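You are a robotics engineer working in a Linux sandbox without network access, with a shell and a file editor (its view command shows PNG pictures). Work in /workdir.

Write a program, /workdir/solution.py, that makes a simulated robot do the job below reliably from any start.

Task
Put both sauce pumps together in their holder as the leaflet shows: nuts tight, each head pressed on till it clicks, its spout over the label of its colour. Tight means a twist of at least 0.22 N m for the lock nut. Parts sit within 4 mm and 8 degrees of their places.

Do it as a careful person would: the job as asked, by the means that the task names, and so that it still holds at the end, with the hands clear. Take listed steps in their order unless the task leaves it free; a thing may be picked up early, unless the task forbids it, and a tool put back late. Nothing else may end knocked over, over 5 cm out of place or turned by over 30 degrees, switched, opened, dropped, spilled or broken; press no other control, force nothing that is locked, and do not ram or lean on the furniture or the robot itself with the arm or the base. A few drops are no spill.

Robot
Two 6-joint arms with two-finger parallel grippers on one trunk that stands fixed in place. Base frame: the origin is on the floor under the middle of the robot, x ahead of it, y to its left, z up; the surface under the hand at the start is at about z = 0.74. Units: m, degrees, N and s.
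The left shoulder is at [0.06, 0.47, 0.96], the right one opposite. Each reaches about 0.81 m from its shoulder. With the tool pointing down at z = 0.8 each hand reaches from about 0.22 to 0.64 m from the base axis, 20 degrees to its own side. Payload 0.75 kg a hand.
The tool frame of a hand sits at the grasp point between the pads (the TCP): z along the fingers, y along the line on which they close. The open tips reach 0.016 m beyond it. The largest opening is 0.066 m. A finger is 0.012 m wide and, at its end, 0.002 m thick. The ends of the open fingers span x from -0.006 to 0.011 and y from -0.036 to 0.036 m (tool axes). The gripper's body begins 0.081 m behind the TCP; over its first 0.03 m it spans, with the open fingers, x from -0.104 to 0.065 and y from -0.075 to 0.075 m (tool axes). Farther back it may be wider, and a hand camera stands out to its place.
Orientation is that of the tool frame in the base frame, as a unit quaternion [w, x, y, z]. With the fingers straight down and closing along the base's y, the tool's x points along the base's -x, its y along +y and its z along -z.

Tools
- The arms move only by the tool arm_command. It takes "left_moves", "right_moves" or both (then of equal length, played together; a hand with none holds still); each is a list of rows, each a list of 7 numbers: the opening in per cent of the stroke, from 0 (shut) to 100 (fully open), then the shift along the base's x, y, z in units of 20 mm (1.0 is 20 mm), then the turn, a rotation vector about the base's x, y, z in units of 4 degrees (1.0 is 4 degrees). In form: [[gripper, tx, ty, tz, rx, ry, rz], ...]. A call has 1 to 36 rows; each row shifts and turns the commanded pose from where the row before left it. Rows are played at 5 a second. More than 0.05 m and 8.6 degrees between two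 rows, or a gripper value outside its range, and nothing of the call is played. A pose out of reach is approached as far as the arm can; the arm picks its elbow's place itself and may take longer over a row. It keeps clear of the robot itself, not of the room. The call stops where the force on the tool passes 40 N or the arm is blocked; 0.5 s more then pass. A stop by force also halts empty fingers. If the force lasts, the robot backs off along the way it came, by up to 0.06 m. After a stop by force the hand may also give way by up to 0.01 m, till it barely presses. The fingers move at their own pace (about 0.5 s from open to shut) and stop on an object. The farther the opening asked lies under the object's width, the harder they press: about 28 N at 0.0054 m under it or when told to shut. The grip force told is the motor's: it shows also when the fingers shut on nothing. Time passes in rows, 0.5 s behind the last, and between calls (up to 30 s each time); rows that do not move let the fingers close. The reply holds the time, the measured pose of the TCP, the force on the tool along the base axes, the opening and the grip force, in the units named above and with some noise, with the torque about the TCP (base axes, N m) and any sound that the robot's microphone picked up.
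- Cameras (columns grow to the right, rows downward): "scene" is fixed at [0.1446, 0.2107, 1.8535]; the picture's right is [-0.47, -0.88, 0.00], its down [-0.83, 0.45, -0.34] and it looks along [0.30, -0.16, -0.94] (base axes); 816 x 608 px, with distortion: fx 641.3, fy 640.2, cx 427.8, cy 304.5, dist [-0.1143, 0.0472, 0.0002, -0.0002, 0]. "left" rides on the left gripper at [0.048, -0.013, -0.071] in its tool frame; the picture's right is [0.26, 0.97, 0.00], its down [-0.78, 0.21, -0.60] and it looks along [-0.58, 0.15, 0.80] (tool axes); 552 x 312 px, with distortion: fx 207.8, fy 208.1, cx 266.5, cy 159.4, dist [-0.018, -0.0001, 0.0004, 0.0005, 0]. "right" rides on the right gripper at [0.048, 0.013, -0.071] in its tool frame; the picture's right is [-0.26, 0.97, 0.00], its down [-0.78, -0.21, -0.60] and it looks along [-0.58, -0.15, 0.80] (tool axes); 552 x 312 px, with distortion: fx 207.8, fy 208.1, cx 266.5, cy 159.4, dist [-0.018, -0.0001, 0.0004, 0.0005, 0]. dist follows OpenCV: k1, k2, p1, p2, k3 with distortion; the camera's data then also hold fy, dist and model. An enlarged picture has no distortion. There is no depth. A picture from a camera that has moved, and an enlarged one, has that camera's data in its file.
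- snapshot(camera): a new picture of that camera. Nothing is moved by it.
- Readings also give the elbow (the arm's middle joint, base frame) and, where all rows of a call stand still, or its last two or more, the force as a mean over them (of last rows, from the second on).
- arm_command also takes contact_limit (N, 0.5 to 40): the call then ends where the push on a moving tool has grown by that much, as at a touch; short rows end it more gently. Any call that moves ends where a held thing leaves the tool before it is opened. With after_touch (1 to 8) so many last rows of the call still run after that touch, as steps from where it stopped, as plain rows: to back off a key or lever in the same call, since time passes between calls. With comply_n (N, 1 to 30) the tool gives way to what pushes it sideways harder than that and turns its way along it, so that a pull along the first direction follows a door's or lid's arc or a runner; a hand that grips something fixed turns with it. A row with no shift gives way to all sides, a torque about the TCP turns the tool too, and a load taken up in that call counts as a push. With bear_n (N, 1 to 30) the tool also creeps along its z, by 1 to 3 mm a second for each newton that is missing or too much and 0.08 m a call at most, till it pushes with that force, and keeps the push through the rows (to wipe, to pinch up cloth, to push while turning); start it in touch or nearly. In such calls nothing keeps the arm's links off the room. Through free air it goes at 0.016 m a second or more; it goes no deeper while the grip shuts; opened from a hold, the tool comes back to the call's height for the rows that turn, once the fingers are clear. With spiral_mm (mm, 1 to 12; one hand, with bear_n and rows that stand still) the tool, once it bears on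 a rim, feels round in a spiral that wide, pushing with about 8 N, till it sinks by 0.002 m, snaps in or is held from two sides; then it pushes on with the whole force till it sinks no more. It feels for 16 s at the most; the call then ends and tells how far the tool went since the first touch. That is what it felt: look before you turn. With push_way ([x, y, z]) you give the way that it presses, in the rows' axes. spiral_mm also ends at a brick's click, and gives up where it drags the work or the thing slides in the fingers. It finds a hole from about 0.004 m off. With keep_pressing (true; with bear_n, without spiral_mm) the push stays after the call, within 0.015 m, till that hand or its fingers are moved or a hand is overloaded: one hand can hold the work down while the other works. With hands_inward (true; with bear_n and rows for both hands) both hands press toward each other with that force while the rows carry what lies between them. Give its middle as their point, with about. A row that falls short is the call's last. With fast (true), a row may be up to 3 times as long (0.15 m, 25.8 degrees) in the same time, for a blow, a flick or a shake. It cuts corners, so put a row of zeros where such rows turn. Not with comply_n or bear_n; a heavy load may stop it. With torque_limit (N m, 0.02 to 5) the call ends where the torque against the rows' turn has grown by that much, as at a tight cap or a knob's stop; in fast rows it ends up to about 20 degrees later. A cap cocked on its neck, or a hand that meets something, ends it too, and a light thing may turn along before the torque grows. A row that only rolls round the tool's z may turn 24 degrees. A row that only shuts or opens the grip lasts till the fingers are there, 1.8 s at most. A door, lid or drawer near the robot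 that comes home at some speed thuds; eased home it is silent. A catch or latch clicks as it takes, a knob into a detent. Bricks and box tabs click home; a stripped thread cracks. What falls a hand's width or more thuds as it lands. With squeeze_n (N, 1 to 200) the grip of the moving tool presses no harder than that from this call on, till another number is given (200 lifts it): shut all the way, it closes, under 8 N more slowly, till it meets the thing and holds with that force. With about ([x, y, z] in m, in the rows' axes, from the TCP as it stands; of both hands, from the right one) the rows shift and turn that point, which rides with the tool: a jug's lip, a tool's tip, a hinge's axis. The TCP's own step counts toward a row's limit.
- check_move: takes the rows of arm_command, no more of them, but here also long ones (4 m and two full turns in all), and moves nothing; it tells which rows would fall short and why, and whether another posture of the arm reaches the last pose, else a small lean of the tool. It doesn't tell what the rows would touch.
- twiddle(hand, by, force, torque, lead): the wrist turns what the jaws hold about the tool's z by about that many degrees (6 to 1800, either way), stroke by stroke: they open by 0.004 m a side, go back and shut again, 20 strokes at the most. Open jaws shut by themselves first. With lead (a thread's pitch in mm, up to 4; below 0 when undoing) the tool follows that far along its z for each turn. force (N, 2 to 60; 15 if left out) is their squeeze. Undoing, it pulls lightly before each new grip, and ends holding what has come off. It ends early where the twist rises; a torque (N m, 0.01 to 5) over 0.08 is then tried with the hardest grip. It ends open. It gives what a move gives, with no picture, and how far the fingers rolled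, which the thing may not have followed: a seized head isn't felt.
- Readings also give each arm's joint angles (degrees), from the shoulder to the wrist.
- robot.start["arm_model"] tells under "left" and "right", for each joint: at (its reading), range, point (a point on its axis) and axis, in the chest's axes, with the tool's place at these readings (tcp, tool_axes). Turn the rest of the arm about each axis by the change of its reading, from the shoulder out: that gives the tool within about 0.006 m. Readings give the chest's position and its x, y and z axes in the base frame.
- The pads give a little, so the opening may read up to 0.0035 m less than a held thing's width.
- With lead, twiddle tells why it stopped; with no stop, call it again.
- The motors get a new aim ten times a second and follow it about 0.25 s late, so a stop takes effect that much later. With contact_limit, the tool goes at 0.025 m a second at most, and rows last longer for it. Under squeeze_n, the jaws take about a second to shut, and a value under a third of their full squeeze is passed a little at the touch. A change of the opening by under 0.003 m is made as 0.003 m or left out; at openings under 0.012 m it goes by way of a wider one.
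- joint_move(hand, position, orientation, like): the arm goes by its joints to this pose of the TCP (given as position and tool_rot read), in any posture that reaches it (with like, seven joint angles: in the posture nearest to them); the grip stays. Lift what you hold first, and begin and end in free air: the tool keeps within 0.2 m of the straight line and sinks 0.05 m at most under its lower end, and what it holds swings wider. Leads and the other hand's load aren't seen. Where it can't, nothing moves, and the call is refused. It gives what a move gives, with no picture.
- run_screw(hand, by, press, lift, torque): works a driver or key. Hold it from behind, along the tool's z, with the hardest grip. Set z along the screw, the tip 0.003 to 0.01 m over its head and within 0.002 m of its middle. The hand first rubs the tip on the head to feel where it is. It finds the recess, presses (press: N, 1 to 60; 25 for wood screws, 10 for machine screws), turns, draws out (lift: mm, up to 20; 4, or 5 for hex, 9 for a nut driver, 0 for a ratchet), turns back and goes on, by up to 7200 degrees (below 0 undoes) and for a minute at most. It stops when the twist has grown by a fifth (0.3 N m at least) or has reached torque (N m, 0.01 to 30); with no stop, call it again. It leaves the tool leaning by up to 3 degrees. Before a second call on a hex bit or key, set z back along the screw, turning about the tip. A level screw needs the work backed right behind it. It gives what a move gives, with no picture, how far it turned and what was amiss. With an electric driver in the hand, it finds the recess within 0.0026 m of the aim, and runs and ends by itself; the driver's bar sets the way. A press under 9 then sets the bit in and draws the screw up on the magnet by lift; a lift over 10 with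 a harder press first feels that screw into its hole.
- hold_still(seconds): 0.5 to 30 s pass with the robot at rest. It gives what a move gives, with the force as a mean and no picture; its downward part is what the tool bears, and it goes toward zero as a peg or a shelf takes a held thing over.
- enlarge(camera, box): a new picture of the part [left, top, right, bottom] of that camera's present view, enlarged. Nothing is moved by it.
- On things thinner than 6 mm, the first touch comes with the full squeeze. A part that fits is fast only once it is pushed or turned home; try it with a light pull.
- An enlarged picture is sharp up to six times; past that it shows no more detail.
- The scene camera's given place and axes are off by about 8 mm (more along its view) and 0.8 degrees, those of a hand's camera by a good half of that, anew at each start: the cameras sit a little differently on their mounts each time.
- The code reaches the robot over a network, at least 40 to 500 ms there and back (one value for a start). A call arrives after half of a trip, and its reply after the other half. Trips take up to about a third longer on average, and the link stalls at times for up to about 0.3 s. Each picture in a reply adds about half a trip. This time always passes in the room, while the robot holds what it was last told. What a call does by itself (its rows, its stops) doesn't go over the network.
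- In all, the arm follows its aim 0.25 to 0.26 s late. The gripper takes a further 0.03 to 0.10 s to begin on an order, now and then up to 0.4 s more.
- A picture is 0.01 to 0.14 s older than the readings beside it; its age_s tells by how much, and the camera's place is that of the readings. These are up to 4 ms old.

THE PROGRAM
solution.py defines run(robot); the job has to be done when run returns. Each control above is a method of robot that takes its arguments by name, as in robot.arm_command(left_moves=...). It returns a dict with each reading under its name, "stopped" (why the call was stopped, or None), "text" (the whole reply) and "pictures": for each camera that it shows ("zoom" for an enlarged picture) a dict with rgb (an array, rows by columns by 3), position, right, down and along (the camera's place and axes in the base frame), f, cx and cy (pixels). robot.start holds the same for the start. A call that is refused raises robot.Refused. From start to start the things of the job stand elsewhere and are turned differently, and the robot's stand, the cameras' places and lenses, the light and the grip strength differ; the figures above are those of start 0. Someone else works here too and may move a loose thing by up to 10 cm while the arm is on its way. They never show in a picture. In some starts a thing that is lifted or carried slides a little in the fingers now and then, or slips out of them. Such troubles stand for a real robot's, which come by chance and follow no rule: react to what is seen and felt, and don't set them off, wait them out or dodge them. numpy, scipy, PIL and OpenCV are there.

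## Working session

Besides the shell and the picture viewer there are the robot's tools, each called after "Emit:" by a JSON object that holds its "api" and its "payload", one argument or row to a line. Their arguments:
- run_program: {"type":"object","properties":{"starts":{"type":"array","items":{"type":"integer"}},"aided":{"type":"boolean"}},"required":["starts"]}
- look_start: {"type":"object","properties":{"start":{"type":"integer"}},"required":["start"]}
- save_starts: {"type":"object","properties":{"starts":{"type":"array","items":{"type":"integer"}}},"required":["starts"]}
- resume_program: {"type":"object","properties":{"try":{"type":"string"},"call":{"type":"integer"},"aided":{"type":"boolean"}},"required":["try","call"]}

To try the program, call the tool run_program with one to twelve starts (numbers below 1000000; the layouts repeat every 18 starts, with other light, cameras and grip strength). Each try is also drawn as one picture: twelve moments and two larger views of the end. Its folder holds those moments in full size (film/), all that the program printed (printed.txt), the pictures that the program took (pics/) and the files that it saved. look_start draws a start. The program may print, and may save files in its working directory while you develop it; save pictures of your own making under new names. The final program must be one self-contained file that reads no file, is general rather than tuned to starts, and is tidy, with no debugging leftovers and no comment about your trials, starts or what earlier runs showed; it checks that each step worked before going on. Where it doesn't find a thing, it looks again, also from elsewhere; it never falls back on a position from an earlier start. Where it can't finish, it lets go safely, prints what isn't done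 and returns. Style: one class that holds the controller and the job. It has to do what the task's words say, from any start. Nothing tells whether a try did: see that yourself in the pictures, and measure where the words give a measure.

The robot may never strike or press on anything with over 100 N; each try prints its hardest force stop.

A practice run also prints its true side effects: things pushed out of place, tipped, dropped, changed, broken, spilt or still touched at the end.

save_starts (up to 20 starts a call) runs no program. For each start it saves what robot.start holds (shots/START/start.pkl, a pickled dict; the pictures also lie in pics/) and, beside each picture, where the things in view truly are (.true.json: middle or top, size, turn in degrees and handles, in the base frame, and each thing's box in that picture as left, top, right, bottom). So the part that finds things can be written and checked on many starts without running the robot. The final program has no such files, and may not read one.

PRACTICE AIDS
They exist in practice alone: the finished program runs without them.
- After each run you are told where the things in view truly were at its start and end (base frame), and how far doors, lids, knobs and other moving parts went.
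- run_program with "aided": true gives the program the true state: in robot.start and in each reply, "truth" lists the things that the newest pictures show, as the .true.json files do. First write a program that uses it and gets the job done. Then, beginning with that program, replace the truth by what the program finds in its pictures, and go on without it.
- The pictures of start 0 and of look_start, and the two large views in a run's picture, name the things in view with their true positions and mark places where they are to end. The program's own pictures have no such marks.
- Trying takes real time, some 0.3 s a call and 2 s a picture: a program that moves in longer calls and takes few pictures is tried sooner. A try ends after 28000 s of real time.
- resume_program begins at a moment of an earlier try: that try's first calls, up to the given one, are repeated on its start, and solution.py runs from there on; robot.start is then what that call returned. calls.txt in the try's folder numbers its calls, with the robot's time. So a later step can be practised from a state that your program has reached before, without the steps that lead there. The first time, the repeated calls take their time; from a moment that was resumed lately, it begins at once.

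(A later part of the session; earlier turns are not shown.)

```bash
cd /workdir && cat src/d_ctl.py
```

```text
# ---------------------------------------------------------------- how each part is handled

def way(guide, mouth, release, bed, rest, height, depth, gape, widths, play, tilts=(25, 20, 30, 35, 40),
        squeeze=200, grasp=.0012, fit=.001):
    """A part meets its guide at the height mouth, is let go at release and ends at rest on its bed.

    It is gripped at its own height, depth beyond the TCP, and then parts the fingers by widths.
    Once in place it has some play: across, up, in tilt and in spin."""
    return Record(guide=guide, mouth=mouth, travel=mouth - release, bed=bed, rest=rest, height=height, depth=depth,
                  gape=gape, widths=widths, play=np.array(play) * [.001, .001, DEG, DEG], tilts=np.array(tilts) * DEG,
                  squeeze=squeeze, grasp=grasp, fit=fit)


HEAD = way('plunger', .1, .092, 'plunger', .0905, .019, .012, .056, (.031, .041), (.6, 1.5, 2.5, 4), (30, 25, 35, 40), fit=.0007)
WAYS = {
    'jar': way('holder', .095, .012, 'holder', .012, .102, .004, .02, (.0008, .006), (1.1, .2, .15, 1.2),
               (20, 10, 30, 40, 50), grasp=.0015, fit=.0015),
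    'cover': way('jar', .11, .099, 'jar', .101, .023, .01, .06, (.036, .044), (.8, .2, .15, 1)),
    'barrel': way('cover', .031, -.08, 'cover', -.0855, .1215, .008, .056, (.036, .043), (.5, .3, .2, 0),
                  (25, 20, 30, 35, 40, 45)),
    'ball': way('barrel', .126, .126, 'barrel', .003, .008, .0155, .03, (.011, .0175), (.5, .5, 0, 0), (0, 10, 20),
                squeeze=10, grasp=.0006, fit=.0015),
    'spring': way('barrel', .126, .098, 'barrel', .028, .05, .008, .04, (.018, .027), (.5, .5, .3, 0),
                  squeeze=6, grasp=.0008, fit=.0007),
    'plunger': way('barrel', .126, .09, 'barrel', .088, .06, .006, .026, (.006, .012), (.3, 1, 1, 0)),
    'nut': way('plunger', .079, .022, 'cover', .0295, .016, .01, .066, (.046, .054), (.5, .7, .4, 0), fit=.0007),
    'collar': way('plunger', .1, .048, 'plunger', .043, .009, .0145, .04, (.017, .024), (.4, .7, .7, 0),
                  grasp=.0008, fit=.0007),
    'red head': HEAD,
    'yellow head': HEAD,
}


def spare_grip(kind, point, width, depth, axis=UP):
    """A grip across axis for a part that has fallen over. It leaves the usual grip free for the other hand."""
    return Record(point=point, axis=axis, depth=depth, gape=min(width + .016, .066), widths=(width - .006, width + .003),
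                  squeeze=WAYS[kind].squeeze, grasp=.001)


SPARE_GRIPS = {
    'barrel': [spare_grip('barrel', UP * z, .032, .011) for z in (.06, .035, .08)],
    'spring': [spare_grip('spring', UP * z, .024, .011) for z in (.012, .022)],
    'plunger': [spare_grip('plunger', UP * .0085, .025, .012), spare_grip('plunger', UP * .032, .01, .014)],
    'nut': [spare_grip('nut', UP * .007, .052, .013)],
    'collar': [spare_grip('collar', UP * .006, .022, .014)],
    **{kind: [spare_grip(kind, (x, 0, .018), .01, .0145, heading(0.)) for x in (.05, .04)] for kind in ('red head', 'yellow head')},
}
STEPS = ('jar', 'cover', 'barrel', 'ball', 'spring', 'plunger', 'nut', 'collar', 'head')
SEARCH_ORDER = ('jar', 'cover', 'barrel', 'nut', 'ball', 'collar', 'red head', 'yellow head', 'plunger', 'spring')
PITCH, NUT_SEAT, TWIST = .003, .0205, .34
PRESSES = (4, 8, 12, 15, 18, 21, 24, 26.5, 29, 31, 33, 35)
SPOUT_WAY, SPOUT_ASIDE = -np.pi / 2, 45 * DEG
HOLDER_MIDDLE, FOOT_RADIUS, TRUNK = (0, -.014, 0), .14, .145
DRAGGING_FORCE, PUSHING_FORCE = 10, 14
SIDES = ((0., (-.122, 0, .045), .035), (np.pi / 2, (0, -.0615, .045), .08),
         (np.pi, (.122, 0, .045), .035), (-np.pi / 2, (0, .0615, .045), .08))
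WALLS = ([((x, y, .088), np.pi / 2) for x in (-.1145, 0, .1145) for y in (-.025, 0, .025)]
         + [((x, y, .088), 0.) for x in (-.08, -.06, -.04, .04, .06, .08) for y in (-.054, .054)])

# How far a thing may unexpectedly have moved: across, up, in tilt and in spin.
SLIDE = (.003, .005, 4 * DEG, 3 * DEG)
STILL = (.0005, .0005, 1 * DEG, .5 * DEG)
NUDGE = (.002, .0005, .3 * DEG, 2 * DEG)
STUCK = (.002, .006, 2.5 * DEG, 3 * DEG)
FALLEN = (.004, .004, 6 * DEG, 6 * DEG)

REACH = .598
STRAY = np.square([.0015] * 3 + [.3 * DEG] * 3)
SAGGING = [1, 2, 4]
FINEST_STEP = np.array([.015, .03, .05, .08, .06, .15]) * DEG
PAD = np.array([.002, 0, 0])
MEETING_PLACES = ((.36, 0, 1.1), (.43, 0, 1.1))
WORKTOP, MIDDLE_OF_WORKTOP = (.22, .72, -.62, .62), (.32, .58, -.11, .15)
SURVEY = ((.24, .47, 1.03, 0, 0), (.25, .27, 1.03, -15, 0), (.27, .16, 1.02, 60, 5), (.36, .10, 1.02, 55, 18),
          (.40, .16, 1.03, 25, 12), (.44, .30, 1.01, 20, 28), (.42, .38, 1.03, -5, 10), (.36, .22, 1.02, -65, 5))
SURVEY_SHIFTS = (0., .03, -.03)


# ---------------------------------------------------------------- the controller and the job

class PumpFitter:
    """Sees, moves and does the job. A step that goes wrong raises RuntimeError and is tried again."""

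    def __init__(self, robot):
        self.robot = robot
        self.doubt = np.zeros((0, 0))
        self.things, self.pumps, self.done, self.parts = [], [], [], {}
        self.holder = self.trays = self.view = None
        self.stop, self.sounds, self.twist = '', '', {}
        self.arms = self.left, self.right = self.new_arm('left', 1), self.new_arm('right', -1)
        self.read(robot.start)

    # ------------------------------------------------------------ what is known, and how well

    def new_slot(self, sigmas):
        first = len(self.doubt)
        self.doubt = block_diag(self.doubt, np.diag(np.square(sigmas)))
        return np.arange(first, len(self.doubt))

    def new_arm(self, name, side):
        start = self.robot.start
        given, picture = start['arm_model'][name], start['pictures'][name]
        chest = pose(start['chest position'], Rotation.from_matrix(np.array(start['chest axes']).T).as_matrix())
        tool = chest @ pose(given['tcp'], Rotation.from_matrix(np.array(given['tool_axes']).T).as_matrix())
        rest, mount = np.array(given['at'])[JOINTS] * DEG, inv(tool) @ camera_pose(picture)
        return Record(kind='arm', name=name, side=side, tool=tool, rest=rest, q=rest, lens=picture, given_mount=mount,
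                      points=apply(chest, np.array(given['point'])[JOINTS]),
                      axes=unit(np.array(given['axis'])[JOINTS] @ chest[:3, :3].T),
                      offsets=np.zeros(6), offset_slot=self.new_slot([2.2 * DEG] * 6),
                      sag=np.zeros(6), sag_slot=self.new_slot([.2 * DEG] * 3),
                      mount=mount, mount_slot=self.new_slot([.003, .003, .008] + [.5 * DEG] * 3),
                      stray=np.eye(4), stray_slot=self.new_slot(np.sqrt(STRAY)),
                      lag=np.zeros(6), width=.066, opening=.066, load=None, grip=None, taken_at=None)

    def new_thing(self, kind, shape=None):
        """A thing's pose T is taken in the frame of what it is on: an arm, another thing or None for the base."""
        thing = Record(kind=kind, shape=shape or MODELS[kind], T=np.eye(4), on=None, slot=self.new_slot([0] * 6),
                       lost=True, home=None)
        self.things.append(thing)
        return thing

    def reset(self, slot, variances, keep=0.):
        self.doubt[slot] *= keep
        self.doubt[:, slot] *= keep
        self.doubt[slot, slot] += variances

    def suppose(self, thing, T, slack, on=None):
        """Take the thing to be at T, give or take slack, whatever was known of it."""
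        thing.T, thing.on, thing.lost = inv(self.where(on)) @ T, on, False
        self.loosen(thing, slack, 0.)

    def loosen(self, thing, slack, keep=1.):
        across, up, tilt, spin = slack
        self.reset(thing.slot, np.square([across, across, up, tilt, tilt, spin * bool(thing.shape.period)]), keep)

    def jostle(self, pump, keep=.6):
        """The holder may have been nudged, and the parts in it may have moved within their play."""
        self.loosen(self.holder, (.0007, .0001, .03 * DEG, .3 * DEG))
        for part in pump.parts.values():
            if part.home is not None:
                if 'head' in part.kind:
                    part.home = pose(part.home[:3, 3], yaw=bearing(part.T[:, 0]))
                part.T = between(part.home, part.T, keep)
                self.loosen(part, np.sqrt(1 - keep ** 2) * WAYS[part.kind].play, keep)

    def forget_stray(self, arm, keep=0.):
        """The part of an arm's error that no constant explains fades as its posture changes."""
        arm.stray = small(keep * gap(arm.stray, np.eye(4)))
        self.reset(arm.stray_slot, (1 - keep ** 2) * STRAY, keep)

    def remember(self):
        return self.doubt.copy(), [(item, dict(vars(item))) for item in (*self.arms, *self.things)]

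    def recall(self, memory):
        self.doubt = memory[0].copy()
        for item, state in memory[1]:
            vars(item).update(state)

    def correct(self, change):
        for arm in self.arms:
            arm.offsets = arm.offsets + change[arm.offset_slot]
            arm.sag = arm.sag + change[arm.sag_slot] @ np.eye(6)[SAGGING]
            arm.mount = arm.mount @ small(change[arm.mount_slot])
            arm.stray = arm.stray @ small(change[arm.stray_slot])
        for thing in self.things:
            thing.T = thing.T @ small(change[thing.slot])

    def bias(self, arm, q):
        return arm.offsets + arm.sag * loads(arm, q)

    def tool(self, arm, q=None):
        """Where the tool truly is."""
        q = arm.q if q is None else q
        return chain(arm, q + self.bias(arm, q))[0] @ arm.stray

    def where(self, item):
        if item is None:
            return np.eye(4)
        return self.tool(item) if item.kind == 'arm' else self.where(item.on) @ item.T

    def tool_sway(self, arm, q, pivot):
        """How the tool's pose, taken about pivot, depends on all the unknowns."""
        T, points, axes = chain(arm, q + self.bias(arm, q))
        J = np.zeros((6, len(self.doubt)))
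        J[:, arm.offset_slot] = jacobian(points, axes, pivot)
        J[:, arm.sag_slot] = (J[:, arm.offset_slot] * loads(arm, q))[:, SAGGING]
        J[:, arm.stray_slot] = lever(T, pivot)
        return J

    def seen_sway(self, view, thing, pivot):
        """The same for a thing's pose as the view shows it."""
        J = -self.tool_sway(view.arm, view.q, pivot)
        J[:, view.arm.mount_slot] = -lever(view.T, pivot)
        while thing is not None and thing.kind != 'arm':
            J[:, thing.slot] = lever(self.where(thing), pivot)
            thing = thing.on
        return J if thing is None else J + self.tool_sway(thing, thing.q, pivot)

    # ------------------------------------------------------------ seeing

    def other(self, arm):
        return self.left if arm is self.right else self.right

    def photograph(self, arm, points=None, finest=.00018):
        """A picture by the arm's camera, enlarged round the points if there are any."""
        lens = arm.lens
        size = np.array(lens['rgb'].shape[1::-1], float)
        low, high = np.zeros(2), size
        if points is not None:
            c = apply(inv(self.tool(arm) @ arm.mount), points)
            slope = np.clip(c[:, :2] / np.maximum(c[:, 2:], .01), -1.4, 1.4)
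            uv = lens['f'] * slope * (1 + lens['dist'][0] * norm(slope)[:, None] ** 2) + [lens['cx'], lens['cy']]
            share = max((np.ptp(uv, axis=0) / size).max(), finest * lens['f'] / max(np.median(c[:, 2]), .01), 1 / 6)
            half = size * min(share, 1) / 2
            middle = np.clip((uv.min(0) + uv.max(0)) / 2, half, size - half)
            low, high = middle - half, middle + half
        reply = self.robot.enlarge(camera=arm.name, box=[int(round(v)) for v in (*low, *high)])
        view = new_view(reply['pictures']['zoom'])
        self.moved(arm, solve(arm, view.T @ inv(arm.given_mount), arm.q))
        view.arm, view.q = arm, arm.q
        self.place_view(view)
        for hand in self.arms:
            for corners in finger_hulls(hand.width):
                blank_out(view, apply(self.tool(hand), corners), .0006 if hand is arm else .002)
        return view

    def place_view(self, view):
        view.T = self.tool(view.arm, view.q) @ view.arm.mount
        return view

    def bodies(self, but=()):
        return [(thing.shape, self.where(thing)) for thing in self.things
                if not thing.lost and all(thing is not other for other in but)]

    def measure(self, view, thing):
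        """Fit the thing in the view, within what is known of both."""
        T, eye = self.where(thing), self.place_view(view).T[:3, 3]
        floor = thing.shape.sunk - 1e-6 if thing.on is None else -1.
        P, _ = edges(thing.shape, T, eye, floor=floor)
        if not len(P):
            return None
        others = [(shape, F) for shape, F in self.bodies([thing]) if in_the_way(shape, F, P, eye)]
        P = P[unhidden(P, eye, others)]
        if len(P) < 12:
            return None
        pivot, size, rough = P.mean(0), norm(P - P.mean(0)).max() + .001, thing.shape.rough
        J, ray = self.seen_sway(view, thing, pivot), pivot - eye
        blur = block_diag(np.outer(ray, ray) * (.004 + .7 * rough / size) ** 2 + np.eye(3) * rough ** 2,
                          np.eye(3) * (rough / size + .001) ** 2)
        before = J @ self.doubt @ J.T + blur
        view = softened(view) if thing.shape.wiry else view
        result = fit(view, lambda M: edges(thing.shape, M @ T, eye, others, floor), pivot, before)
        if result is None or result.count < 12 or result.surprise > 5:
            return None
        result.support /= thing.shape.plain
        result.J, result.before, result.merit = J, before, result.support - .006 * result.surprise ** 2
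        return result

    def sight(self, view, thing, loose=None, slack=None):
        """Fit the thing in the view and learn from a good fit. Gives the share of its edges that show.

        Where the fit is doubtful, try also whether the thing loose has moved by as much as slack."""
        result = self.measure(view, thing)
        if loose is not None and (result is None or result.merit < .88):
            known = self.doubt.copy()
            self.loosen(loose, slack)
            if thing.on is not view.arm:
                self.reset(view.arm.stray_slot, 2 * STRAY, 1.)
            moved = self.measure(view, thing)
            if moved and moved.count >= 20 and moved.merit > max(result.merit + .05 if result else 0, SEEN):
                log('      moved', thing.kind, result and (round(float(result.support), 2), round(float(result.surprise), 1)))
                result = moved
            else:
                self.doubt = known
        self.last_fit = result  # log
        if result is None:
            return 0.
        if result.support >= SEEN:
            gain = np.linalg.solve(result.before, result.J @ self.doubt).T
            self.correct(gain @ result.step)
            self.doubt -= gain @ (result.before - result.spread) @ gain.T
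        return result.support

    def look(self, arm, things, points=None, slack=None):
        """Take a picture of the things and fit them. Gives for each the share of it seen, or 0 if too little.

        With slack, the last of them may be that far from where it is thought to be."""
        if points is None:
            points = np.concatenate([self.points_of(thing) for thing in things])
        view = self.view = self.photograph(arm, widened(points, .012))
        seen = []
        for thing in things:
            if slack is not None and thing is things[-1]:
                doubt = thing, slack
            elif thing.on is not None and thing.on.kind == 'arm':
                doubt = thing, SLIDE if thing.on is arm or thing.kind == 'spring' else STILL
            else:
                doubt = thing if thing.on is None else self.holder, NUDGE
            before = self.where(thing)  # log
            support = self.sight(view, thing, *doubt)
            seen.append(support * (support >= SEEN))
            log_look(self, arm, thing, before)
        save(self, view)
        return seen

    def points_of(self, thing):
        return apply(self.where(thing), shape_points(thing.shape))

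    def find_mount(self, arm):
        """Learn where the camera sits from the outline of its own fingers."""
        fingers = self.new_thing('fingers', fingers_model(arm.width))
        fingers.on = arm
        for points in (None, self.points_of(fingers)):
            view = self.photograph(arm, points)
            view.blind = bordered(0 * view.blind)
            level = np.percentile(view.image.max(2), 75)
            view.image = np.minimum(view.image, .5 * level) * 200 / level
            self.sight(view, fingers)
        self.things.pop()

    # ------------------------------------------------------------ moving

    def moved(self, arm, q):
        self.forget_stray(arm, np.exp(-norm((q - arm.q)[:5]) / (50 * DEG)))
        arm.lag, arm.q = arm.lag - (q - arm.q), q

    def read(self, reply):
        """Take in a reply. Position, orientation and joint angles are each rounded, so use all three."""
        weights = np.r_[[1 / .00005] * 3, [1 / (.035 * DEG)] * 9]
        for arm in self.arms:
            w, *xyz = reply[arm.name + '_tool_rot']
            T = pose(reply[arm.name + '_position'], Rotation.from_quat([*xyz, w]).as_matrix())
            q = np.array(reply[arm.name + '_joint angles'])[JOINTS] * DEG
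            F, points, axes = chain(arm, q)
            J = np.r_[jacobian(points, axes, F[:3, 3]), np.eye(6)] * weights[:, None]
            self.moved(arm, q + np.linalg.lstsq(J, np.r_[gap(T, F), np.zeros(6)] * weights, rcond=None)[0])
            arm.width = reply[arm.name + '_grip_width']
        lines = reply.get('text', '').splitlines()
        self.stop = reply.get('stopped') or ' '.join(text for text in lines if 'would meet' in text)
        self.twist = {arm.name: reply[arm.name + '_wrist_torque'][2] for arm in self.arms}
        self.sounds += ' '.join(text for text in lines if text.startswith('heard'))
        log_reply(self, reply)

    def joints_for(self, arm, G, q):
        """The readings at which the tool is truly at G."""
        true = solve(arm, G @ inv(arm.stray), q + self.bias(arm, q))
        return true - self.bias(arm, true - self.bias(arm, q))

    def play(self, arm, aims, rest=1, **options):
        """Lead the arm's command through the joint angles aims."""
        rows, last = [], command(arm, arm.q + arm.lag)
        grip = float(np.clip(arm.opening / .066 * 100, 0, 100))
        for q in aims:
            T = command(arm, q)
            step, last = gap(T, last), T
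            n = int(max(norm(step[:3]) / .048, norm(step[3:]) / (8.3 * DEG))) + 1
            rows += [[grip, *(step[:3] / .02 / n).tolist(), *(step[3:] / (4 * DEG) / n).tolist()]] * n
        rows += [[grip, 0, 0, 0, 0, 0, 0]] * rest
        if len(aims):
            arm.lag = aims[-1] - arm.q
        for first in range(0, len(rows), 36):
            self.read(self.robot.arm_command(**{arm.name + '_moves': rows[first:first + 36]}, **options))
            if self.stop:
                arm.lag = np.zeros(6)
                break
        part = arm.load
        if part is not None and arm.width < arm.grip.widths[0]:
            part.T, part.on, part.lost, arm.load = self.where(part), None, True, None
            raise RuntimeError(f'the {part.kind} slipped out of the fingers')

    def path_to(self, arm, goal, q, pace, least=4):
        """Joint angles along the straight way from q to the true tool pose goal, easing in and out."""
        T, path = self.tool(arm, q), [q]
        miss = gap(goal, T)
        for s in eased(max(least, int(1.5 * max(norm(miss[:3]), norm(miss[3:]) * .3) / pace) + 1)):
            path.append(self.joints_for(arm, between(T, goal, s), path[-1]))
        return path[1:]

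    def follow(self, arm, path, trust=1., resume=2, **options):
        """Take the joints along the path, going on where a held thing has only slid in the fingers.

        A joint moves only when its command leads it by its friction band, so the command is given
        that lead on the way and loses it at the end. What the joints then fall short by is put
        down to the lead, as far as trust says; it has to be 0 where something may be touched."""
        path = np.array([arm.q, *path])
        path = np.where(abs(path - arm.q).max(0) > FINEST_STEP, path, arm.q)
        aims, lead = [], arm.lag
        for before, q in zip(path, path[1:]):
            sense = np.sign(q - before) * (abs(q - before) > 1e-6)
            new = np.where(sense != 0, sense * friction(arm, q), lead)
            if norm(new - lead) > DEG and norm(q - before) < 2 * DEG:
                aims.append(before + new)
            lead = new
            aims.append(q + lead)
        self.play(arm, aims + [q + lead, q + lead, q], rest=0, **options)
        arm.lag = arm.lag * (1 - trust * (abs(path - path[0]).max(0) > 0))
        if 'left the tool' in self.stop and resume:
            self.play(arm, [], rest=2)
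            self.follow(arm, path[norm(path - arm.q).argmin():], trust, resume - 1, **options)

    def glide(self, arm, *goals, pace=.04, **options):
        """Go straight from one true tool pose to the next."""
        path = [arm.q]
        for goal in goals:
            path += self.path_to(arm, goal, path[-1], pace)
        self.follow(arm, path[1:], **options)

    def approach(self, arm, G, height=.005, **options):
        """Come down to G with each joint from the same side as ever, so that its errors repeat."""
        q = self.joints_for(arm, G, arm.q)
        high = self.joints_for(arm, raised(G, height), q)
        sense = np.where(abs(q - high) > 10 * DEG * height, np.sign(q - high), 1)
        back = high - sense * .3 * DEG
        high = np.where(sense * (q - high) < 0, q, high)
        path = [arm.q + (back - arm.q) * s for s in (.3, .8, 1)] + [back + (high - back) * s for s in (.5, 1)]
        self.follow(arm, path + [high + (q - high) * s for s in (.35, .7, .9, 1)], **options)

    def settle_at(self, arm, goal, across, up, tip=np.eye(4)):
        """Bring the tool to goal() till its point tip is off by less than so much across and up."""
        for tries in range(7):
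            miss = gap(goal() @ tip, self.tool(arm) @ tip)
            if max(norm(miss[:2]) / across, abs(miss[2]) / up, norm(miss[3:]) / DEG) < 1 + .15 * max(tries - 3, 0):
                break
            self.approach(arm, goal(), trust=max(.8 - .2 * tries, .4))
            if self.stop:
                raise RuntimeError(f'the {arm.name} hand met something')

    def bear(self, arm, q, force, point):
        """Command the soft joints so far beyond q that the tool, held there, pushes at point with force."""
        _, points, axes = chain(arm, q + self.bias(arm, q))
        first, last = arm.q + arm.lag, q + force @ jacobian(points, axes, point)[:3] / STIFFNESS
        self.play(arm, [first + (last - first) * s for s in eased(4 + int(norm(last - first) / (3 * DEG)))], rest=2)

    def set_grip(self, arm, opening, **options):
        """Open or shut the fingers and wait till they rest."""
        arm.opening = opening
        self.play(arm, [], rest=3 + 3 * (options.get('squeeze_n', 200) < 200), **options)
        for _ in range(4 * (opening == 0)):
            before = arm.width
            self.play(arm, [])
            if abs(arm.width - before) < .0004:
                break

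    # ------------------------------------------------------------ ways through the room

    def radial(self, arm, point):
        return bearing(point - arm.points[1])

    def room(self, arm, G, width=None, bodies=None):
        """How near the hand at G, with what it holds, comes to anything."""
        points = [hand_points(round(arm.opening if width is None else width, 3))]
        if arm.load is not None:
            points.append(apply(arm.load.T, shape_points(arm.load.shape)))
        return clearance(apply(G, np.concatenate(points)), self.bodies([arm.load]) if bodies is None else bodies)

    def strain(self, arm, G):
        """A cost that grows as G nears the end of the arm's reach, or twists or straightens its wrist."""
        far, bend = stretch(arm, G), wrist_bend(arm, G)
        twist = wrap(facing(G) - self.radial(arm, G[:3, 3]))
        return ((max(far - .56, .25 - far, 0) / .03) ** 2 + 100 * (far > REACH)
                + (twist / (60 * DEG)) ** 2 + (twist / (85 * DEG)) ** 8
                + (max(.08 - bend[0], 0) / .04) ** 2 + (max(.32 - norm(bend), 0) / .08) ** 2)

    def within_reach(self, arm, G):
        out = apply(G, [0, 0, -.2]) - arm.points[1]
        return pose(-unit(out * [1, 1, 0]) * 1.1 * max(norm(out) - REACH, 0)) @ G

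    def travel(self, arm, G):
        """Go to G, over whatever is in the way."""
        F, bodies = self.tool(arm), self.bodies([arm.load])
        n = 2 + int(norm(gap(G, F) * [1, 1, 1, .2, .2, .2]) / .02)
        wanted = [(s, min(.025, .02 * n * min(s, 1 - s))) for s in np.arange(1, n) / n]
        ends = [F, G]
        for z in np.arange(min(F[2, 3], G[2, 3]), 1.13, .015):
            ends = [self.within_reach(arm, raised(T, max(z - T[2, 3], 0))) for T in (F, G)]
            if all(self.room(arm, between(*ends, s), bodies=bodies) > least for s, least in wanted):
                break
        self.glide(arm, *[T for T, near in zip(ends, (F, G)) if norm(gap(T, near)) > .002], G)
        if self.stop:
            raise RuntimeError(f'the {arm.name} arm was stopped on its way')

    def rise(self, arm, height, **options):
        self.glide(arm, self.within_reach(arm, raised(self.tool(arm), height)), **options)

    def park(self, arm):
        G = aimed((.33, .40 * arm.side, 1.04), 0, 10 * DEG)
        if norm(gap(G, self.tool(arm))[:3]) > .03:
            self.travel(arm, G)

    def watch(self, arm, point, across, slopes=(15, 25, 35), distance=.3):
        """Have the arm's camera look at point, as nearly at right angles to the bearing across as may be."""
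        bodies, options = self.bodies([self.other(arm).load]), []
        for yaw in self.radial(arm, point) + np.arange(-50, 51, 10) * DEG:
            for slope in np.array(slopes) * DEG:
                eye = point + distance * (UP * np.sin(slope) - heading(yaw) * np.cos(slope))
                G = aimed(eye, yaw, 55 * DEG - slope) @ pose(-arm.mount[:3, 3])
                ray = point + UP * .005 + np.outer(np.linspace(.15, .6, 10), eye - point)
                cost = self.strain(arm, G) + 4 * np.cos(yaw - across) ** 2 + slope
                cost += max(.03 - clearance(ray, bodies), 0) / .01 + 100 * (self.room(arm, G, .066, bodies) < .025)
                options.append((cost, G))
        G = best(options)
        if norm(gap(G, self.tool(arm)) * [1, 1, 1, .2, .2, .2]) > .02:
            arm.opening = .066
            self.travel(arm, G)
```

```bash
cd /workdir && cat src/e_job.py && sed -n 1,300p src/e2_job.py
```

```text
    # ------------------------------------------------------------ finding the things

    def survey(self, arms, shift=0.):
        """Pictures of the worktop from many places, all of them shifted by so much."""
        views = []
        for arm in arms:
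            self.park(self.other(arm))
            for x, y, z, yaw, tilt in SURVEY:
                self.travel(arm, aimed((x + shift, (y + shift) * arm.side, z), -(yaw * DEG + 5 * shift) * arm.side, tilt * DEG))
                views.append(self.photograph(arm))
            self.park(arm)
        return views

    def study(self, views, thing):
        """Fit the thing in pictures taken earlier. Gives its supports in those that show it."""
        supports = []
        for view in views:
            if shows(view, project(self.place_view(view), self.points_of(thing))).mean() > .25:
                self.forget_stray(view.arm)
                supports.append(self.sight(view, thing))
                self.forget_stray(view.arm)
        return np.array(supports)

    def find_holder(self, views, area):
        """Look through the views for the holder. Its drip tray tells its front from its back."""
        holder = self.holder
        holder.lost = True
        middle = spots('', .1, TABLE + .06, 24)[0][1] + (np.mean(area[:2]), np.mean(area[2:]), 0)
        central = sorted(views, key=lambda view: -shows(view, project(view, middle)).sum())[:4]
        guesses = [(merit, T, view) for view in central
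                   for merit, T in scan([self.place_view(view)], holder.shape, area, TABLE)[:1]]
        before, options = self.remember(), []
        for _, T, first in sorted(guesses, key=lambda guess: -guess[0]):
            order = sorted(views, key=lambda view: (view.arm is not first.arm, norm(view.q - first.q)))
            for yaw in (0, np.pi):
                self.recall(before)
                self.suppose(holder, T @ pose(yaw=yaw), (.02, .0005, .001, 5 * DEG))
                supports = self.study(order, holder)
                front = matched([self.place_view(view) for view in views], DRIP_TRAY, holder.T, others=self.bodies(), unseen=.4)
                log('holder', supports, front, holder.T[:3, 3] * 1000, bearing(holder.T[:, 0]) / DEG)
                if (supports >= SEEN).sum() >= 2:
                    options.append((-supports.mean() - .7 * front[0], self.remember()))
            if any(cost < -1.15 for cost, _ in options):
                break
        self.recall(best(options) if options else before)

    def find_parts(self, parts, views, area, rest=UPRIGHT):
        """Look through the views for the lost ones among these like parts, resting that way."""
        lost = [part for part in parts if part.lost]
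        shape = MODELS[parts[0].kind]
        outside = shape_points(shape)
        guesses = scan([self.place_view(view) for view in views], shape, area, TRAY - .001, self.bodies(), rest) if lost else []
        for part in lost:
            part.shape = shape
            before, options = self.remember(), []
            free = [T for _, T in guesses if clearance(apply(T, outside), self.bodies()) > -.004
                    and clearance(apply(T, (outside + outside.mean(0)) / 2), self.bodies()) > .002]
            for T in free[:5]:
                self.recall(before)
                sure = rest is UPRIGHT and on_tray(views, shape, T)
                if rest is UPRIGHT:
                    self.suppose(part, raised(T, .001 if sure else -.002), (.004, .0004 if sure else .0025, .2 * DEG, 5 * DEG))
                else:
                    self.suppose(part, T, FALLEN)
                supports = self.study(sorted(views, key=lambda view: norm(view.T[:3, 3] - T[:3, 3])), part)
                colour = tinted([self.place_view(view) for view in views], shape.spots, part.T)[0]
                score = np.sort(supports)[-4:].sum() / np.clip(len(supports), 2, 4) * min(1, colour / .5)
                log(part.kind, supports, 'colour %.2f score %.2f' % (colour, score), part.T[:3, 3] * 1000, sure, round(lean(part.T) / DEG))
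                if score > SEEN:
                    options.append((-score - .15 * sure, self.remember()))
                if score > .75 and sure:
                    break
            self.recall(best(options) if options else before)

    def read_labels(self, views):
        """Tell the pumps by their labels. Where these don't show they are as in the leaflet: red on the left."""
        fronts = [view for view in views if apply(inv(self.holder.T), self.place_view(view).T[:3, 3])[1] < -.1]
        redness = {x: tinted(fronts, [('red', P)], self.holder.T)[0] - tinted(fronts, [('yellow', P)], self.holder.T)[0]
                   for x, P in LABELS.items()}
        log('labels', redness)
        red = .06 if redness[.06] > redness[-.06] + .2 else -.06
        self.pumps = [Record(x=x, colour='red' if x == red else 'yellow', parts={}) for x in LABELS]

    def find_trays(self, views):
        """Note points on the blue trays round the holder."""
        steps = np.arange(-.3, .3, .006)
        grid = np.stack(np.meshgrid(steps, steps, [.006]), -1).reshape(-1, 3) + self.holder.T[:3, 3]
        self.trays = grid[tinted([self.place_view(view) for view in views], spots('blue', 0, 0, 1), np.eye(4), grid) > .35]

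    def find_all(self):
        for arm in self.arms:
            self.park(arm)
        for arm in self.arms:
            self.find_mount(arm)
        self.holder = self.new_thing('holder')
        self.parts = {kind: [self.new_thing(kind) for _ in range(1 if 'head' in kind else 2)] for kind in SEARCH_ORDER}
        for shift in SURVEY_SHIFTS:
            views = self.survey(self.arms, shift)
            if self.holder.lost:
                self.find_holder(views, WORKTOP if shift else MIDDLE_OF_WORKTOP)
            for kind in SEARCH_ORDER:
                arm = self.arm_for(kind)
                area = (.26, .65, *sorted((.1 * arm.side, .57 * arm.side)))
                self.find_parts(self.parts[kind], [view for view in views if view.arm is arm], WORKTOP if shift else area)
            missing = sorted({thing.kind for thing in self.things if thing.lost})
            if not missing:
                self.holder.home = self.holder.T
                self.read_labels(views)
                self.find_trays(views)
                return
        raise RuntimeError('not found: ' + ', '.join(missing))

    def nearer_arm(self, point):
        return best((norm(point - arm.points[1]), arm) for arm in self.arms)

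    def examine(self, part, rest):
        """See from two sides and near by whether the part is there, and whether it rests that way or another."""
        points, views = self.points_of(part), []
        middle = (points.min(0) + points.max(0)) / 2
        arm = self.nearer_arm(middle)
        for aside in (55 * DEG, -55 * DEG):
            self.watch(arm, middle, self.radial(arm, middle) + aside, (45, 55, 65), .18 + part.shape.extent)
            views.append(self.photograph(arm, widened(points, .02)))
        before, place, options = self.remember(), part.T @ inv(rest), []
        for other in (None, *rests(part.kind)[1:]):
            self.recall(before)
            if other is not None:
                self.suppose(part, place @ other, FALLEN)
            supports = self.study(views, part)
            log('  examine', supports, part.T[:3, 3] * 1000, round(lean(part.T) / DEG), truth_of(self, part))
            if supports.sum() > 2 * CONFIRMED:
                options.append((-supports.mean() - .03 * (other is None), self.remember()))
        self.recall(best(options) if options else before)
        part.lost = not options
        save(self, self.place_view(views[-1]))

    def find_again(self, part):
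        """Look for a lost part, standing or fallen over, first round its last place. Tells whether it was found."""
        plans = (([self.nearer_arm(part.T[:3, 3])], 0., area_round(part.T)), (self.arms, SURVEY_SHIFTS[1], WORKTOP))
        for arms, shift, area in plans:
            views = self.survey(arms, shift)
            for rest in rests(part.kind):
                self.find_parts([part], views, area, rest)
                if not part.lost and not part.shape.wiry:
                    self.examine(part, rest)
                if not part.lost:
                    return True
        return False

    def check_holder(self, arm):
        """Have the arm see that the holder is where it is thought to be, or else find it again."""
        self.park(self.other(arm))
        self.watch(arm, self.holder.T[:3, 3] + UP * .1, self.radial(arm, self.holder.T[:3, 3]) + np.pi / 2)
        if self.look(arm, [self.holder], slack=(.008, .0005, .1 * DEG, 4 * DEG))[0] > .8:
            return
        for shift in SURVEY_SHIFTS:
            self.find_holder(self.survey([arm], shift), WORKTOP if shift else area_round(self.holder.T))
            if not self.holder.lost:
                return
        raise RuntimeError('the holder was not found again')

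    # ------------------------------------------------------------ bringing the holder within reach

    def overreach(self, T, limit):
        """How far the pockets of the holder at T lie beyond that distance from the shoulders."""
        pockets = apply(T, [(pump.x, 0, 0) for pump in self.pumps])
        return max(0, *(norm((pockets - arm.points[1])[:, :2]).max() - limit for arm in self.arms))

    def effort(self, arm, G, shift, force):
        """A cost for shoving by shift from the tool pose G with that force.

        The soft arm's command has to run ahead of it, but neither too far nor into the trunk."""
        cost = self.strain(arm, G) + self.strain(arm, pose(shift) @ G)
        if cost > 20:
            return 100
        q = self.joints_for(arm, pose(shift) @ G, arm.q)
        J = jacobian(*chain(arm, q)[1:], G[:3, 3] + shift)[:3]
        lead = J @ (force * unit(shift) @ J / STIFFNESS)
        rear = apply(G, np.r_[hand_points(0.), [[0, 0, -.2]]])[:, 0].min() + min(shift[0] + lead[0], -.005)
        return cost + (max(norm(lead) - .055, 0) / .006) ** 2 + (max(TRUNK - rear, 0) / .005) ** 2 + 100 * (q[1] > 66 * DEG)

    def shove(self, arm, shift, lift=0.):
        """Move the hand, and the holder with it, by shift with just the force that this takes.

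        Lifting a gripped wall a little takes weight off the holder's foot. Gives the shift made."""
        start, way, made, push, up = self.tool(arm), unit(shift), np.zeros(3), 2., 1000 * lift
        for _ in range(45):
            ahead = min(made @ way + .01, norm(shift))
            G = pose(ahead * way + lift * UP) @ start
            self.bear(arm, self.joints_for(arm, G, arm.q), push * way + up * UP, G[:3, 3])
            log('   shove %.1f %.1f' % (push, up), gap(self.tool(arm), start) * S, self.reply[arm.name + '_force'], arm.lag / DEG)
            made = (self.tool(arm) - start)[:3, 3]
            push, up = push + 80 * (ahead - made @ way), np.clip(up + 400 * (lift - made[2]), 0, 4000 * lift)
            if made @ way > norm(shift) - .005 or push > 22 or self.stop:
                break
        self.bear(arm, self.joints_for(arm, raised(self.tool(arm), -lift), arm.q), np.zeros(3), self.tool(arm)[:3, 3])
        return made * [1, 1, 0]

    def holder_moved(self, arm, T):
        """The arm has moved the holder to about T. Have the other one see where it is."""
        self.suppose(self.holder, T, (.008, .0003, .03 * DEG, 5 * DEG))
        self.check_holder(self.other(arm))

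    def way_home(self, T):
        """The shift and the turn that would take the holder from T back to where it stood."""
        home = self.holder.home
        return (apply(home, HOLDER_MIDDLE) - apply(T, HOLDER_MIDDLE)) * [1, 1, 0], gap(home, T)[5]

    def misplaced(self, T):
        """How far the holder at T is out of place, a turn of 30 degrees counting as 0.05."""
        shift, angle = self.way_home(T)
        return np.hypot(norm(shift), .05 * angle / (30 * DEG))

    def free_way(self):
        """A test of whether the holder gets to a pose without coming near the trays or the loose parts."""
        holder = self.holder
        taken = np.concatenate([self.trays, *(self.points_of(thing) for thing in self.things[1:] if thing.on is None)])
        least = min(.012, clearance(taken, [(holder.shape, holder.T)])) - .001
        return lambda T: all(clearance(taken, [(holder.shape, between(holder.T, T, s))]) > least for s in (1, .5))

    def plan_drag(self):
        """The least shift that brings the pockets within reach and is easy to undo."""
        T, steps, free = self.holder.T, np.arange(-.136, .137, .008), self.free_way()
        sideways = heading(wrap(bearing(T[:, 0]), np.pi / 2) + np.pi / 2)
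        room_behind = max(self.points_of(self.holder)[:, 0].min() - .26, .001)

        def cost(shift):
            end = pose(shift) @ T
            return norm(shift) + 5 * self.overreach(end, .685) + 3 * max(abs(self.way_home(end)[0] @ sideways) - .03, 0)
        shifts = sorted(np.stack(np.meshgrid(steps, steps, [0.]), -1).reshape(-1, 3), key=cost)
        return next((shift for shift in shifts if shift[0] > -room_behind and free(pose(shift) @ T)), np.zeros(3))

    def drag(self, shift, tired):
        """Take the holder by a wall and pull it by shift, if may be not with the tired arm. Gives the arm used."""
        holder, options = self.holder, []
        for arm, (point, along), tilt in product(self.arms, WALLS, np.array([25, 35, 45]) * DEG):
            for hold in (aimed(point, yaw, tilt, .004) for yaw in (along, along + np.pi)):
                G, lever_arm = holder.T @ hold, holder.T[:3, :3] @ point
                cost = self.strain(arm, raised(G, .03)) + self.effort(arm, G, shift, DRAGGING_FORCE) + tilt + 3 * (arm is tired)
                cost += (np.cross(lever_arm, unit(shift))[2] / .015) ** 2 - 20 * lever_arm @ unit(shift)
                cost += 100 * (self.room(arm, pose(shift) @ G, .05, self.bodies([holder])) < .015)
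                options.append((cost, (arm, hold)))
        arm, hold = best(options)
        log('drag', shift * 1000, arm.name, hold[:3, 3] * 1000, min(o[0] for o in options))
        self.park(self.other(arm))
        arm.opening = .05
        self.travel(arm, raised(holder.T @ hold, .04))
        self.look(arm, [holder])
        self.glide(arm, raised(holder.T @ hold, .006))
        self.settle_at(arm, lambda: holder.T @ hold, .002, .004)
        self.set_grip(arm, 0, squeeze_n=200)
        made = self.shove(arm, shift, lift=.004) if .01 < arm.width < .03 else np.zeros(3)
        self.set_grip(arm, .05)
        self.rise(arm, .06)
        self.holder_moved(arm, pose(made) @ holder.T)
        log('dragged', made * 1000, gap(holder.T, holder.home) * S, truth_of(self, holder), self.overreach(holder.T, .6))
        return arm

    def draw_holder_near(self):
        """Pull the holder no farther than it takes for both arms to reach both pockets."""
        arm = None
        for _ in range(4):
            shift = self.plan_drag() if self.overreach(self.holder.T, .694) else np.zeros(3)
            if norm(shift) < .01:
                break
            arm = self.drag(shift, arm)
        if self.overreach(self.holder.T, .71):
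            raise RuntimeError('the holder could not be brought within reach')

    def pushed(self, point, shift):
        """Where the holder ends when that point is pushed by shift, and the share of its friction that this takes."""
        middle = apply(self.holder.T, HOLDER_MIDDLE)
        aside = np.cross(point - middle, unit(shift))[2] / FOOT_RADIUS
        share = 1 / np.hypot(1, aside)
        return about(middle, np.r_[shift, 0, 0, norm(shift) * aside / FOOT_RADIUS] * share ** 2) @ self.holder.T, share

    def plan_push(self, friction):
        """The arm, tool pose, point and shift of the push that brings the holder nearest to its place.

        The fingertips slide on the holder's sides, so it can only be pushed square to one of them."""
        T, others, free, options = self.holder.T, self.bodies([self.holder]), self.free_way(), [(100, None)]
        for (inward, middle, span), aside, length in product(SIDES, (-1, -.5, 0, .5, 1), (.025, .05, .08)):
            way = T[:3, :3] @ heading(inward)
            point = apply(T, middle) + aside * span * np.cross(UP, way)
            end, share = self.pushed(point, length * way)
            if self.misplaced(end) > self.misplaced(T) - .15 * length or not free(end):
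                continue
            for swerve, tilt in product(np.arange(-45, 46, 15) * DEG, np.arange(20, 61, 10) * DEG):
                G = aimed(point - .008 * way, bearing(way) + swerve, tilt, .0183) @ pose(-PAD)
                hand = apply(G, hand_points(0.))
                if clearance(hand, self.bodies()) > .002 and clearance(hand, others) > .012:
                    cost = 100 * self.misplaced(end) + swerve ** 2 + tilt
                    options += [(cost + self.effort(arm, G, length * way, share * friction), (arm, G, point, length * way))
                                for arm in self.arms]
        if best(options):  # log
            arm, G, point, shift = best(options)  # log
            log('  touch', arm.name, shift * 1000, apply(inv(T), point) * 1000, round(facing(G) / DEG), round(180 - lean(G) / DEG), min(o[0] for o in options), self.effort(arm, G, shift, friction * self.pushed(point, shift)[1]))
        return best(options)

    def push_holder_back(self):
        """Push the holder with shut fingers till it stands near where it stood."""
        holder, friction = self.holder, PUSHING_FORCE
        for _ in range(7):
            log('push back', self.way_home(holder.T)[0] * 1000, self.way_home(holder.T)[1] / DEG)
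            plan = self.misplaced(holder.T) > .043 and self.plan_push(friction)
            if not plan:
                return
            (arm, G, point, shift), planned = plan, holder.T
            way = unit(shift)
            self.check_holder(arm)
            G = pose(-.008 * way) @ holder.T @ inv(planned) @ G
            arm.opening = 0
            self.travel(arm, raised(G, .07))
            self.glide(arm, G, pace=.012)
            if self.stop:
                raise RuntimeError(f'the {arm.name} hand met something beside the holder')
            made = max(self.shove(arm, shift + .016 * way) @ way - .014, .001)
            friction *= 1.15 if made < norm(shift) / 2 else 1
            self.glide(arm, raised(pose(-.02 * way) @ self.tool(arm), .02))
            self.set_grip(arm, .066)
            expected = self.pushed(point, made * way)[0]  # log
            self.holder_moved(arm, self.pushed(point, made * way)[0])
            log('pushed', made, gap(holder.T, expected) * S, truth_of(self, holder))

    # ------------------------------------------------------------ taking a part

    def arm_for(self, kind):
        return self.left if kind in ('jar', 'cover') else self.right

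    def grasp(self, kind, yaw, tilt):
        """The tool pose, in a round part's frame, that has the part between the middles of the pads."""
        return aimed(UP * WAYS[kind].height, yaw, tilt, WAYS[kind].depth) @ pose(-PAD)

    def holds(self, kind):
        """Tool poses, in the part's frame, at which it may be taken, each with a cost."""
        way, yaws = WAYS[kind], np.arange(0, 360, 10) * DEG
        if kind == 'jar':
            return [(3 * abs(tilt - way.tilts[0]), pose(yaw=yaw) @ aimed((0, side, way.height), 0, tilt, way.depth))
                    for yaw, side, tilt in product(yaws[::9], (-.0443, .0443), way.tilts)]
        return [(3 * abs(tilt - way.tilts[0]), self.grasp(kind, yaw, tilt))
                for yaw, tilt in product(yaws, way.tilts) if 'head' not in kind or abs(wrap(yaw, np.pi)) < SPOUT_ASIDE]

    def placing(self, arm, kind, pump, hold, known):
        """The best turn for setting a part in with that hold, after its cost. Costs are kept in known."""
        way, seat, options = WAYS[kind], self.seat(kind, pump), []
        others = self.bodies([arm.load, self.holder, *pump.parts.values()])
        for yaw in np.arange(0, 360, 90 if kind in ('jar', 'cover') else 10) * DEG:
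            G = seat @ pose(yaw=yaw) @ hold
            key = tuple(np.round(G[:3] * 500).astype(int).flat)
            if key not in known:
                known[key] = max(self.strain(arm, raised(G, .014)), self.strain(arm, raised(G, -way.travel)))
                if known[key] < 120:
                    near = clearance(apply(raised(G, -way.travel), hand_points(way.gape)), others)
                    known[key] += (max(.02 - near, 0) / .006) ** 2
            left_to_turn = abs(wrap(yaw - SPOUT_WAY)) if 'head' in kind else 0
            options.append((known[key] + min(5 * left_to_turn, .6) + .2 * left_to_turn, yaw))
        return min(options)

    def choose_hold(self, arm, parts, pump, attempt):
        """The handiest of the parts and the hold for it, if there is any. Later attempts lean to other holds."""
        options, known, chance = [(100, None)], {}, np.random.default_rng(attempt)
        for part in parts:
            way, others = WAYS[part.kind], self.bodies([part, *(pump.parts.values() if self.over_seat(part, pump) else ())])
            for cost, hold in self.holds(part.kind):
                G = part.T @ hold
                cost += max(self.strain(arm, G), self.strain(arm, raised(G, .04))) + min(attempt, 2) * .4 * chance.random()
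                if cost < 20:
                    near = min(self.room(arm, raised(G, up), way.gape, others) for up in (0, .03))
                    cost += (max(.015 - near, 0) / .005) ** 2
                    cost += self.placing(arm, part.kind, pump, hold, known)[0] if part.kind != 'ball' else 8 * lean(-hold)
                    options.append((cost + 100 * (near < .002), (part, hold)))
        log('  hold cost %.1f' % min(o[0] for o in options), arm.name)
        return best(options)

    def over_seat(self, part, pump):
        return norm(gap(self.where(part), self.seat(part.kind, pump))[:2]) < .02

    def confirm(self, arm, part, least_colour):
        """See that the part still stands where the hand is going."""
        memory = self.remember()
        support = self.look(arm, [part])[0]
        colour = tinted([self.view], part.shape.spots, part.T)[0]
        log('      colour %.2f' % colour)
        if support < CONFIRMED or colour < least_colour:
            self.recall(memory)
            part.lost = True
            raise RuntimeError(f'the {part.kind} is not where it was')

    def find_coils(self, arm, spring):
        """From near by a spring shows its wire. Find where that begins."""
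        view, options = self.photograph(arm, widened(self.points_of(spring), .012)), []
        for phase in np.arange(16) * np.pi / 8:
            spring.shape = spring_model(phase)
            result = self.measure(view, spring)
            options.append((-result.merit if result else 0, phase))
        log('      coils', np.array([o[0] for o in options]))
        spring.phase = best(options)
        spring.shape = spring_model(spring.phase)

    def shut_on(self, arm, part, grip, goal):
        """Bring the open fingers to goal(0) round the part, shut them and feel that they have it."""
        higher = 0.
        for _ in range(4):
            self.settle_at(arm, lambda: goal(higher), grip.grasp, 2 * grip.grasp)
            self.set_grip(arm, 0, squeeze_n=grip.squeeze)
            log('  shut', arm.width, self.reply[arm.name + '_finger_force'], gap(self.tool(arm), goal(0)) * S)
            on_its_cup = part.kind == 'ball' and arm.width > grip.widths[1]
            if not on_its_cup:
                break
            higher = gap(self.tool(arm), goal(0))[2] + .0016
            self.set_grip(arm, grip.gape)
        if not grip.widths[0] < arm.width < grip.widths[1]:
            raise RuntimeError(f'the fingers missed the {part.kind}')
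        arm.load, arm.grip, arm.taken_at = part, grip, self.tool(arm)
        self.suppose(part, self.where(part), (.0015, .001, 2 * DEG, 2 * DEG), arm)
        if part.kind == 'spring' and grip is WAYS['spring']:
            part.shape = spring_model(part.phase, held=True)
            self.loosen(part, (.0015, 0, 2 * DEG, 0))

    def pick(self, arm, part, hold, grip, pump):
        def goal(height):
            return raised(part.T @ hold, height)
        if norm(gap(self.tool(self.other(arm)), goal(0))[:2]) < .17:
            self.park(self.other(arm))
        arm.opening = grip.gape
        self.travel(arm, self.within_reach(arm, goal(.04)))
        self.loosen(part, (.002, 0, 0, 2 * DEG))
        if part.kind == 'spring':
            self.find_coils(arm, part)
        self.confirm(arm, part, .25)
        self.glide(arm, goal(.02), goal(.008))
        self.confirm(arm, part, 0)
        self.shut_on(arm, part, grip, goal)
        self.lift_clear(arm, pump)
        self.look(arm, [part])
        if part.kind == 'ball':
            middle, known = apply(part.T, UP * .008), {}
            frames = [pose(middle, aimed(middle, 0, tilt * DEG)[:3, :3].T) @ pose(UP * -.008) for tilt in (25, 30, 35, 40)]
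            part.T = best((self.placing(arm, 'ball', pump, inv(T), known)[0] - 3 * lean(T), T) for T in frames)
            self.loosen(part, (.001, .001, 0, 0), 0.)

    def lift_clear(self, arm, pump):
        """Lift the held part straight off its stand, or out of the pump."""
        part = arm.load
        depth = gap(self.seat(part.kind, pump), self.where(part))[2]
        self.rise(arm, max(depth + .018, .005) if self.over_seat(part, pump) else .035, pace=.015)

    def take(self, kind, pump, attempt):
        """Pick up a part of that kind: if may be one that stands upright, and with the usual hand."""
        usual, parts = self.arm_for(kind), [part for part in self.parts[kind] if part.home is None]
        parts = [part for part in parts if not part.lost or self.find_again(part)]
        if not parts:
            raise LookupError(f'the {kind} was not found again')
        standing = [part for part in parts if lean(part.T) < 30 * DEG]
        standing = [part for part in standing if self.over_seat(part, pump)] or standing
        for arm in (usual, self.other(usual)):
            choice = self.choose_hold(arm, standing, pump, attempt)
            if choice:
                if norm(gap(self.tool(self.other(arm)), self.holder.T)[:2]) < .17:
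                    self.park(self.other(arm))
```

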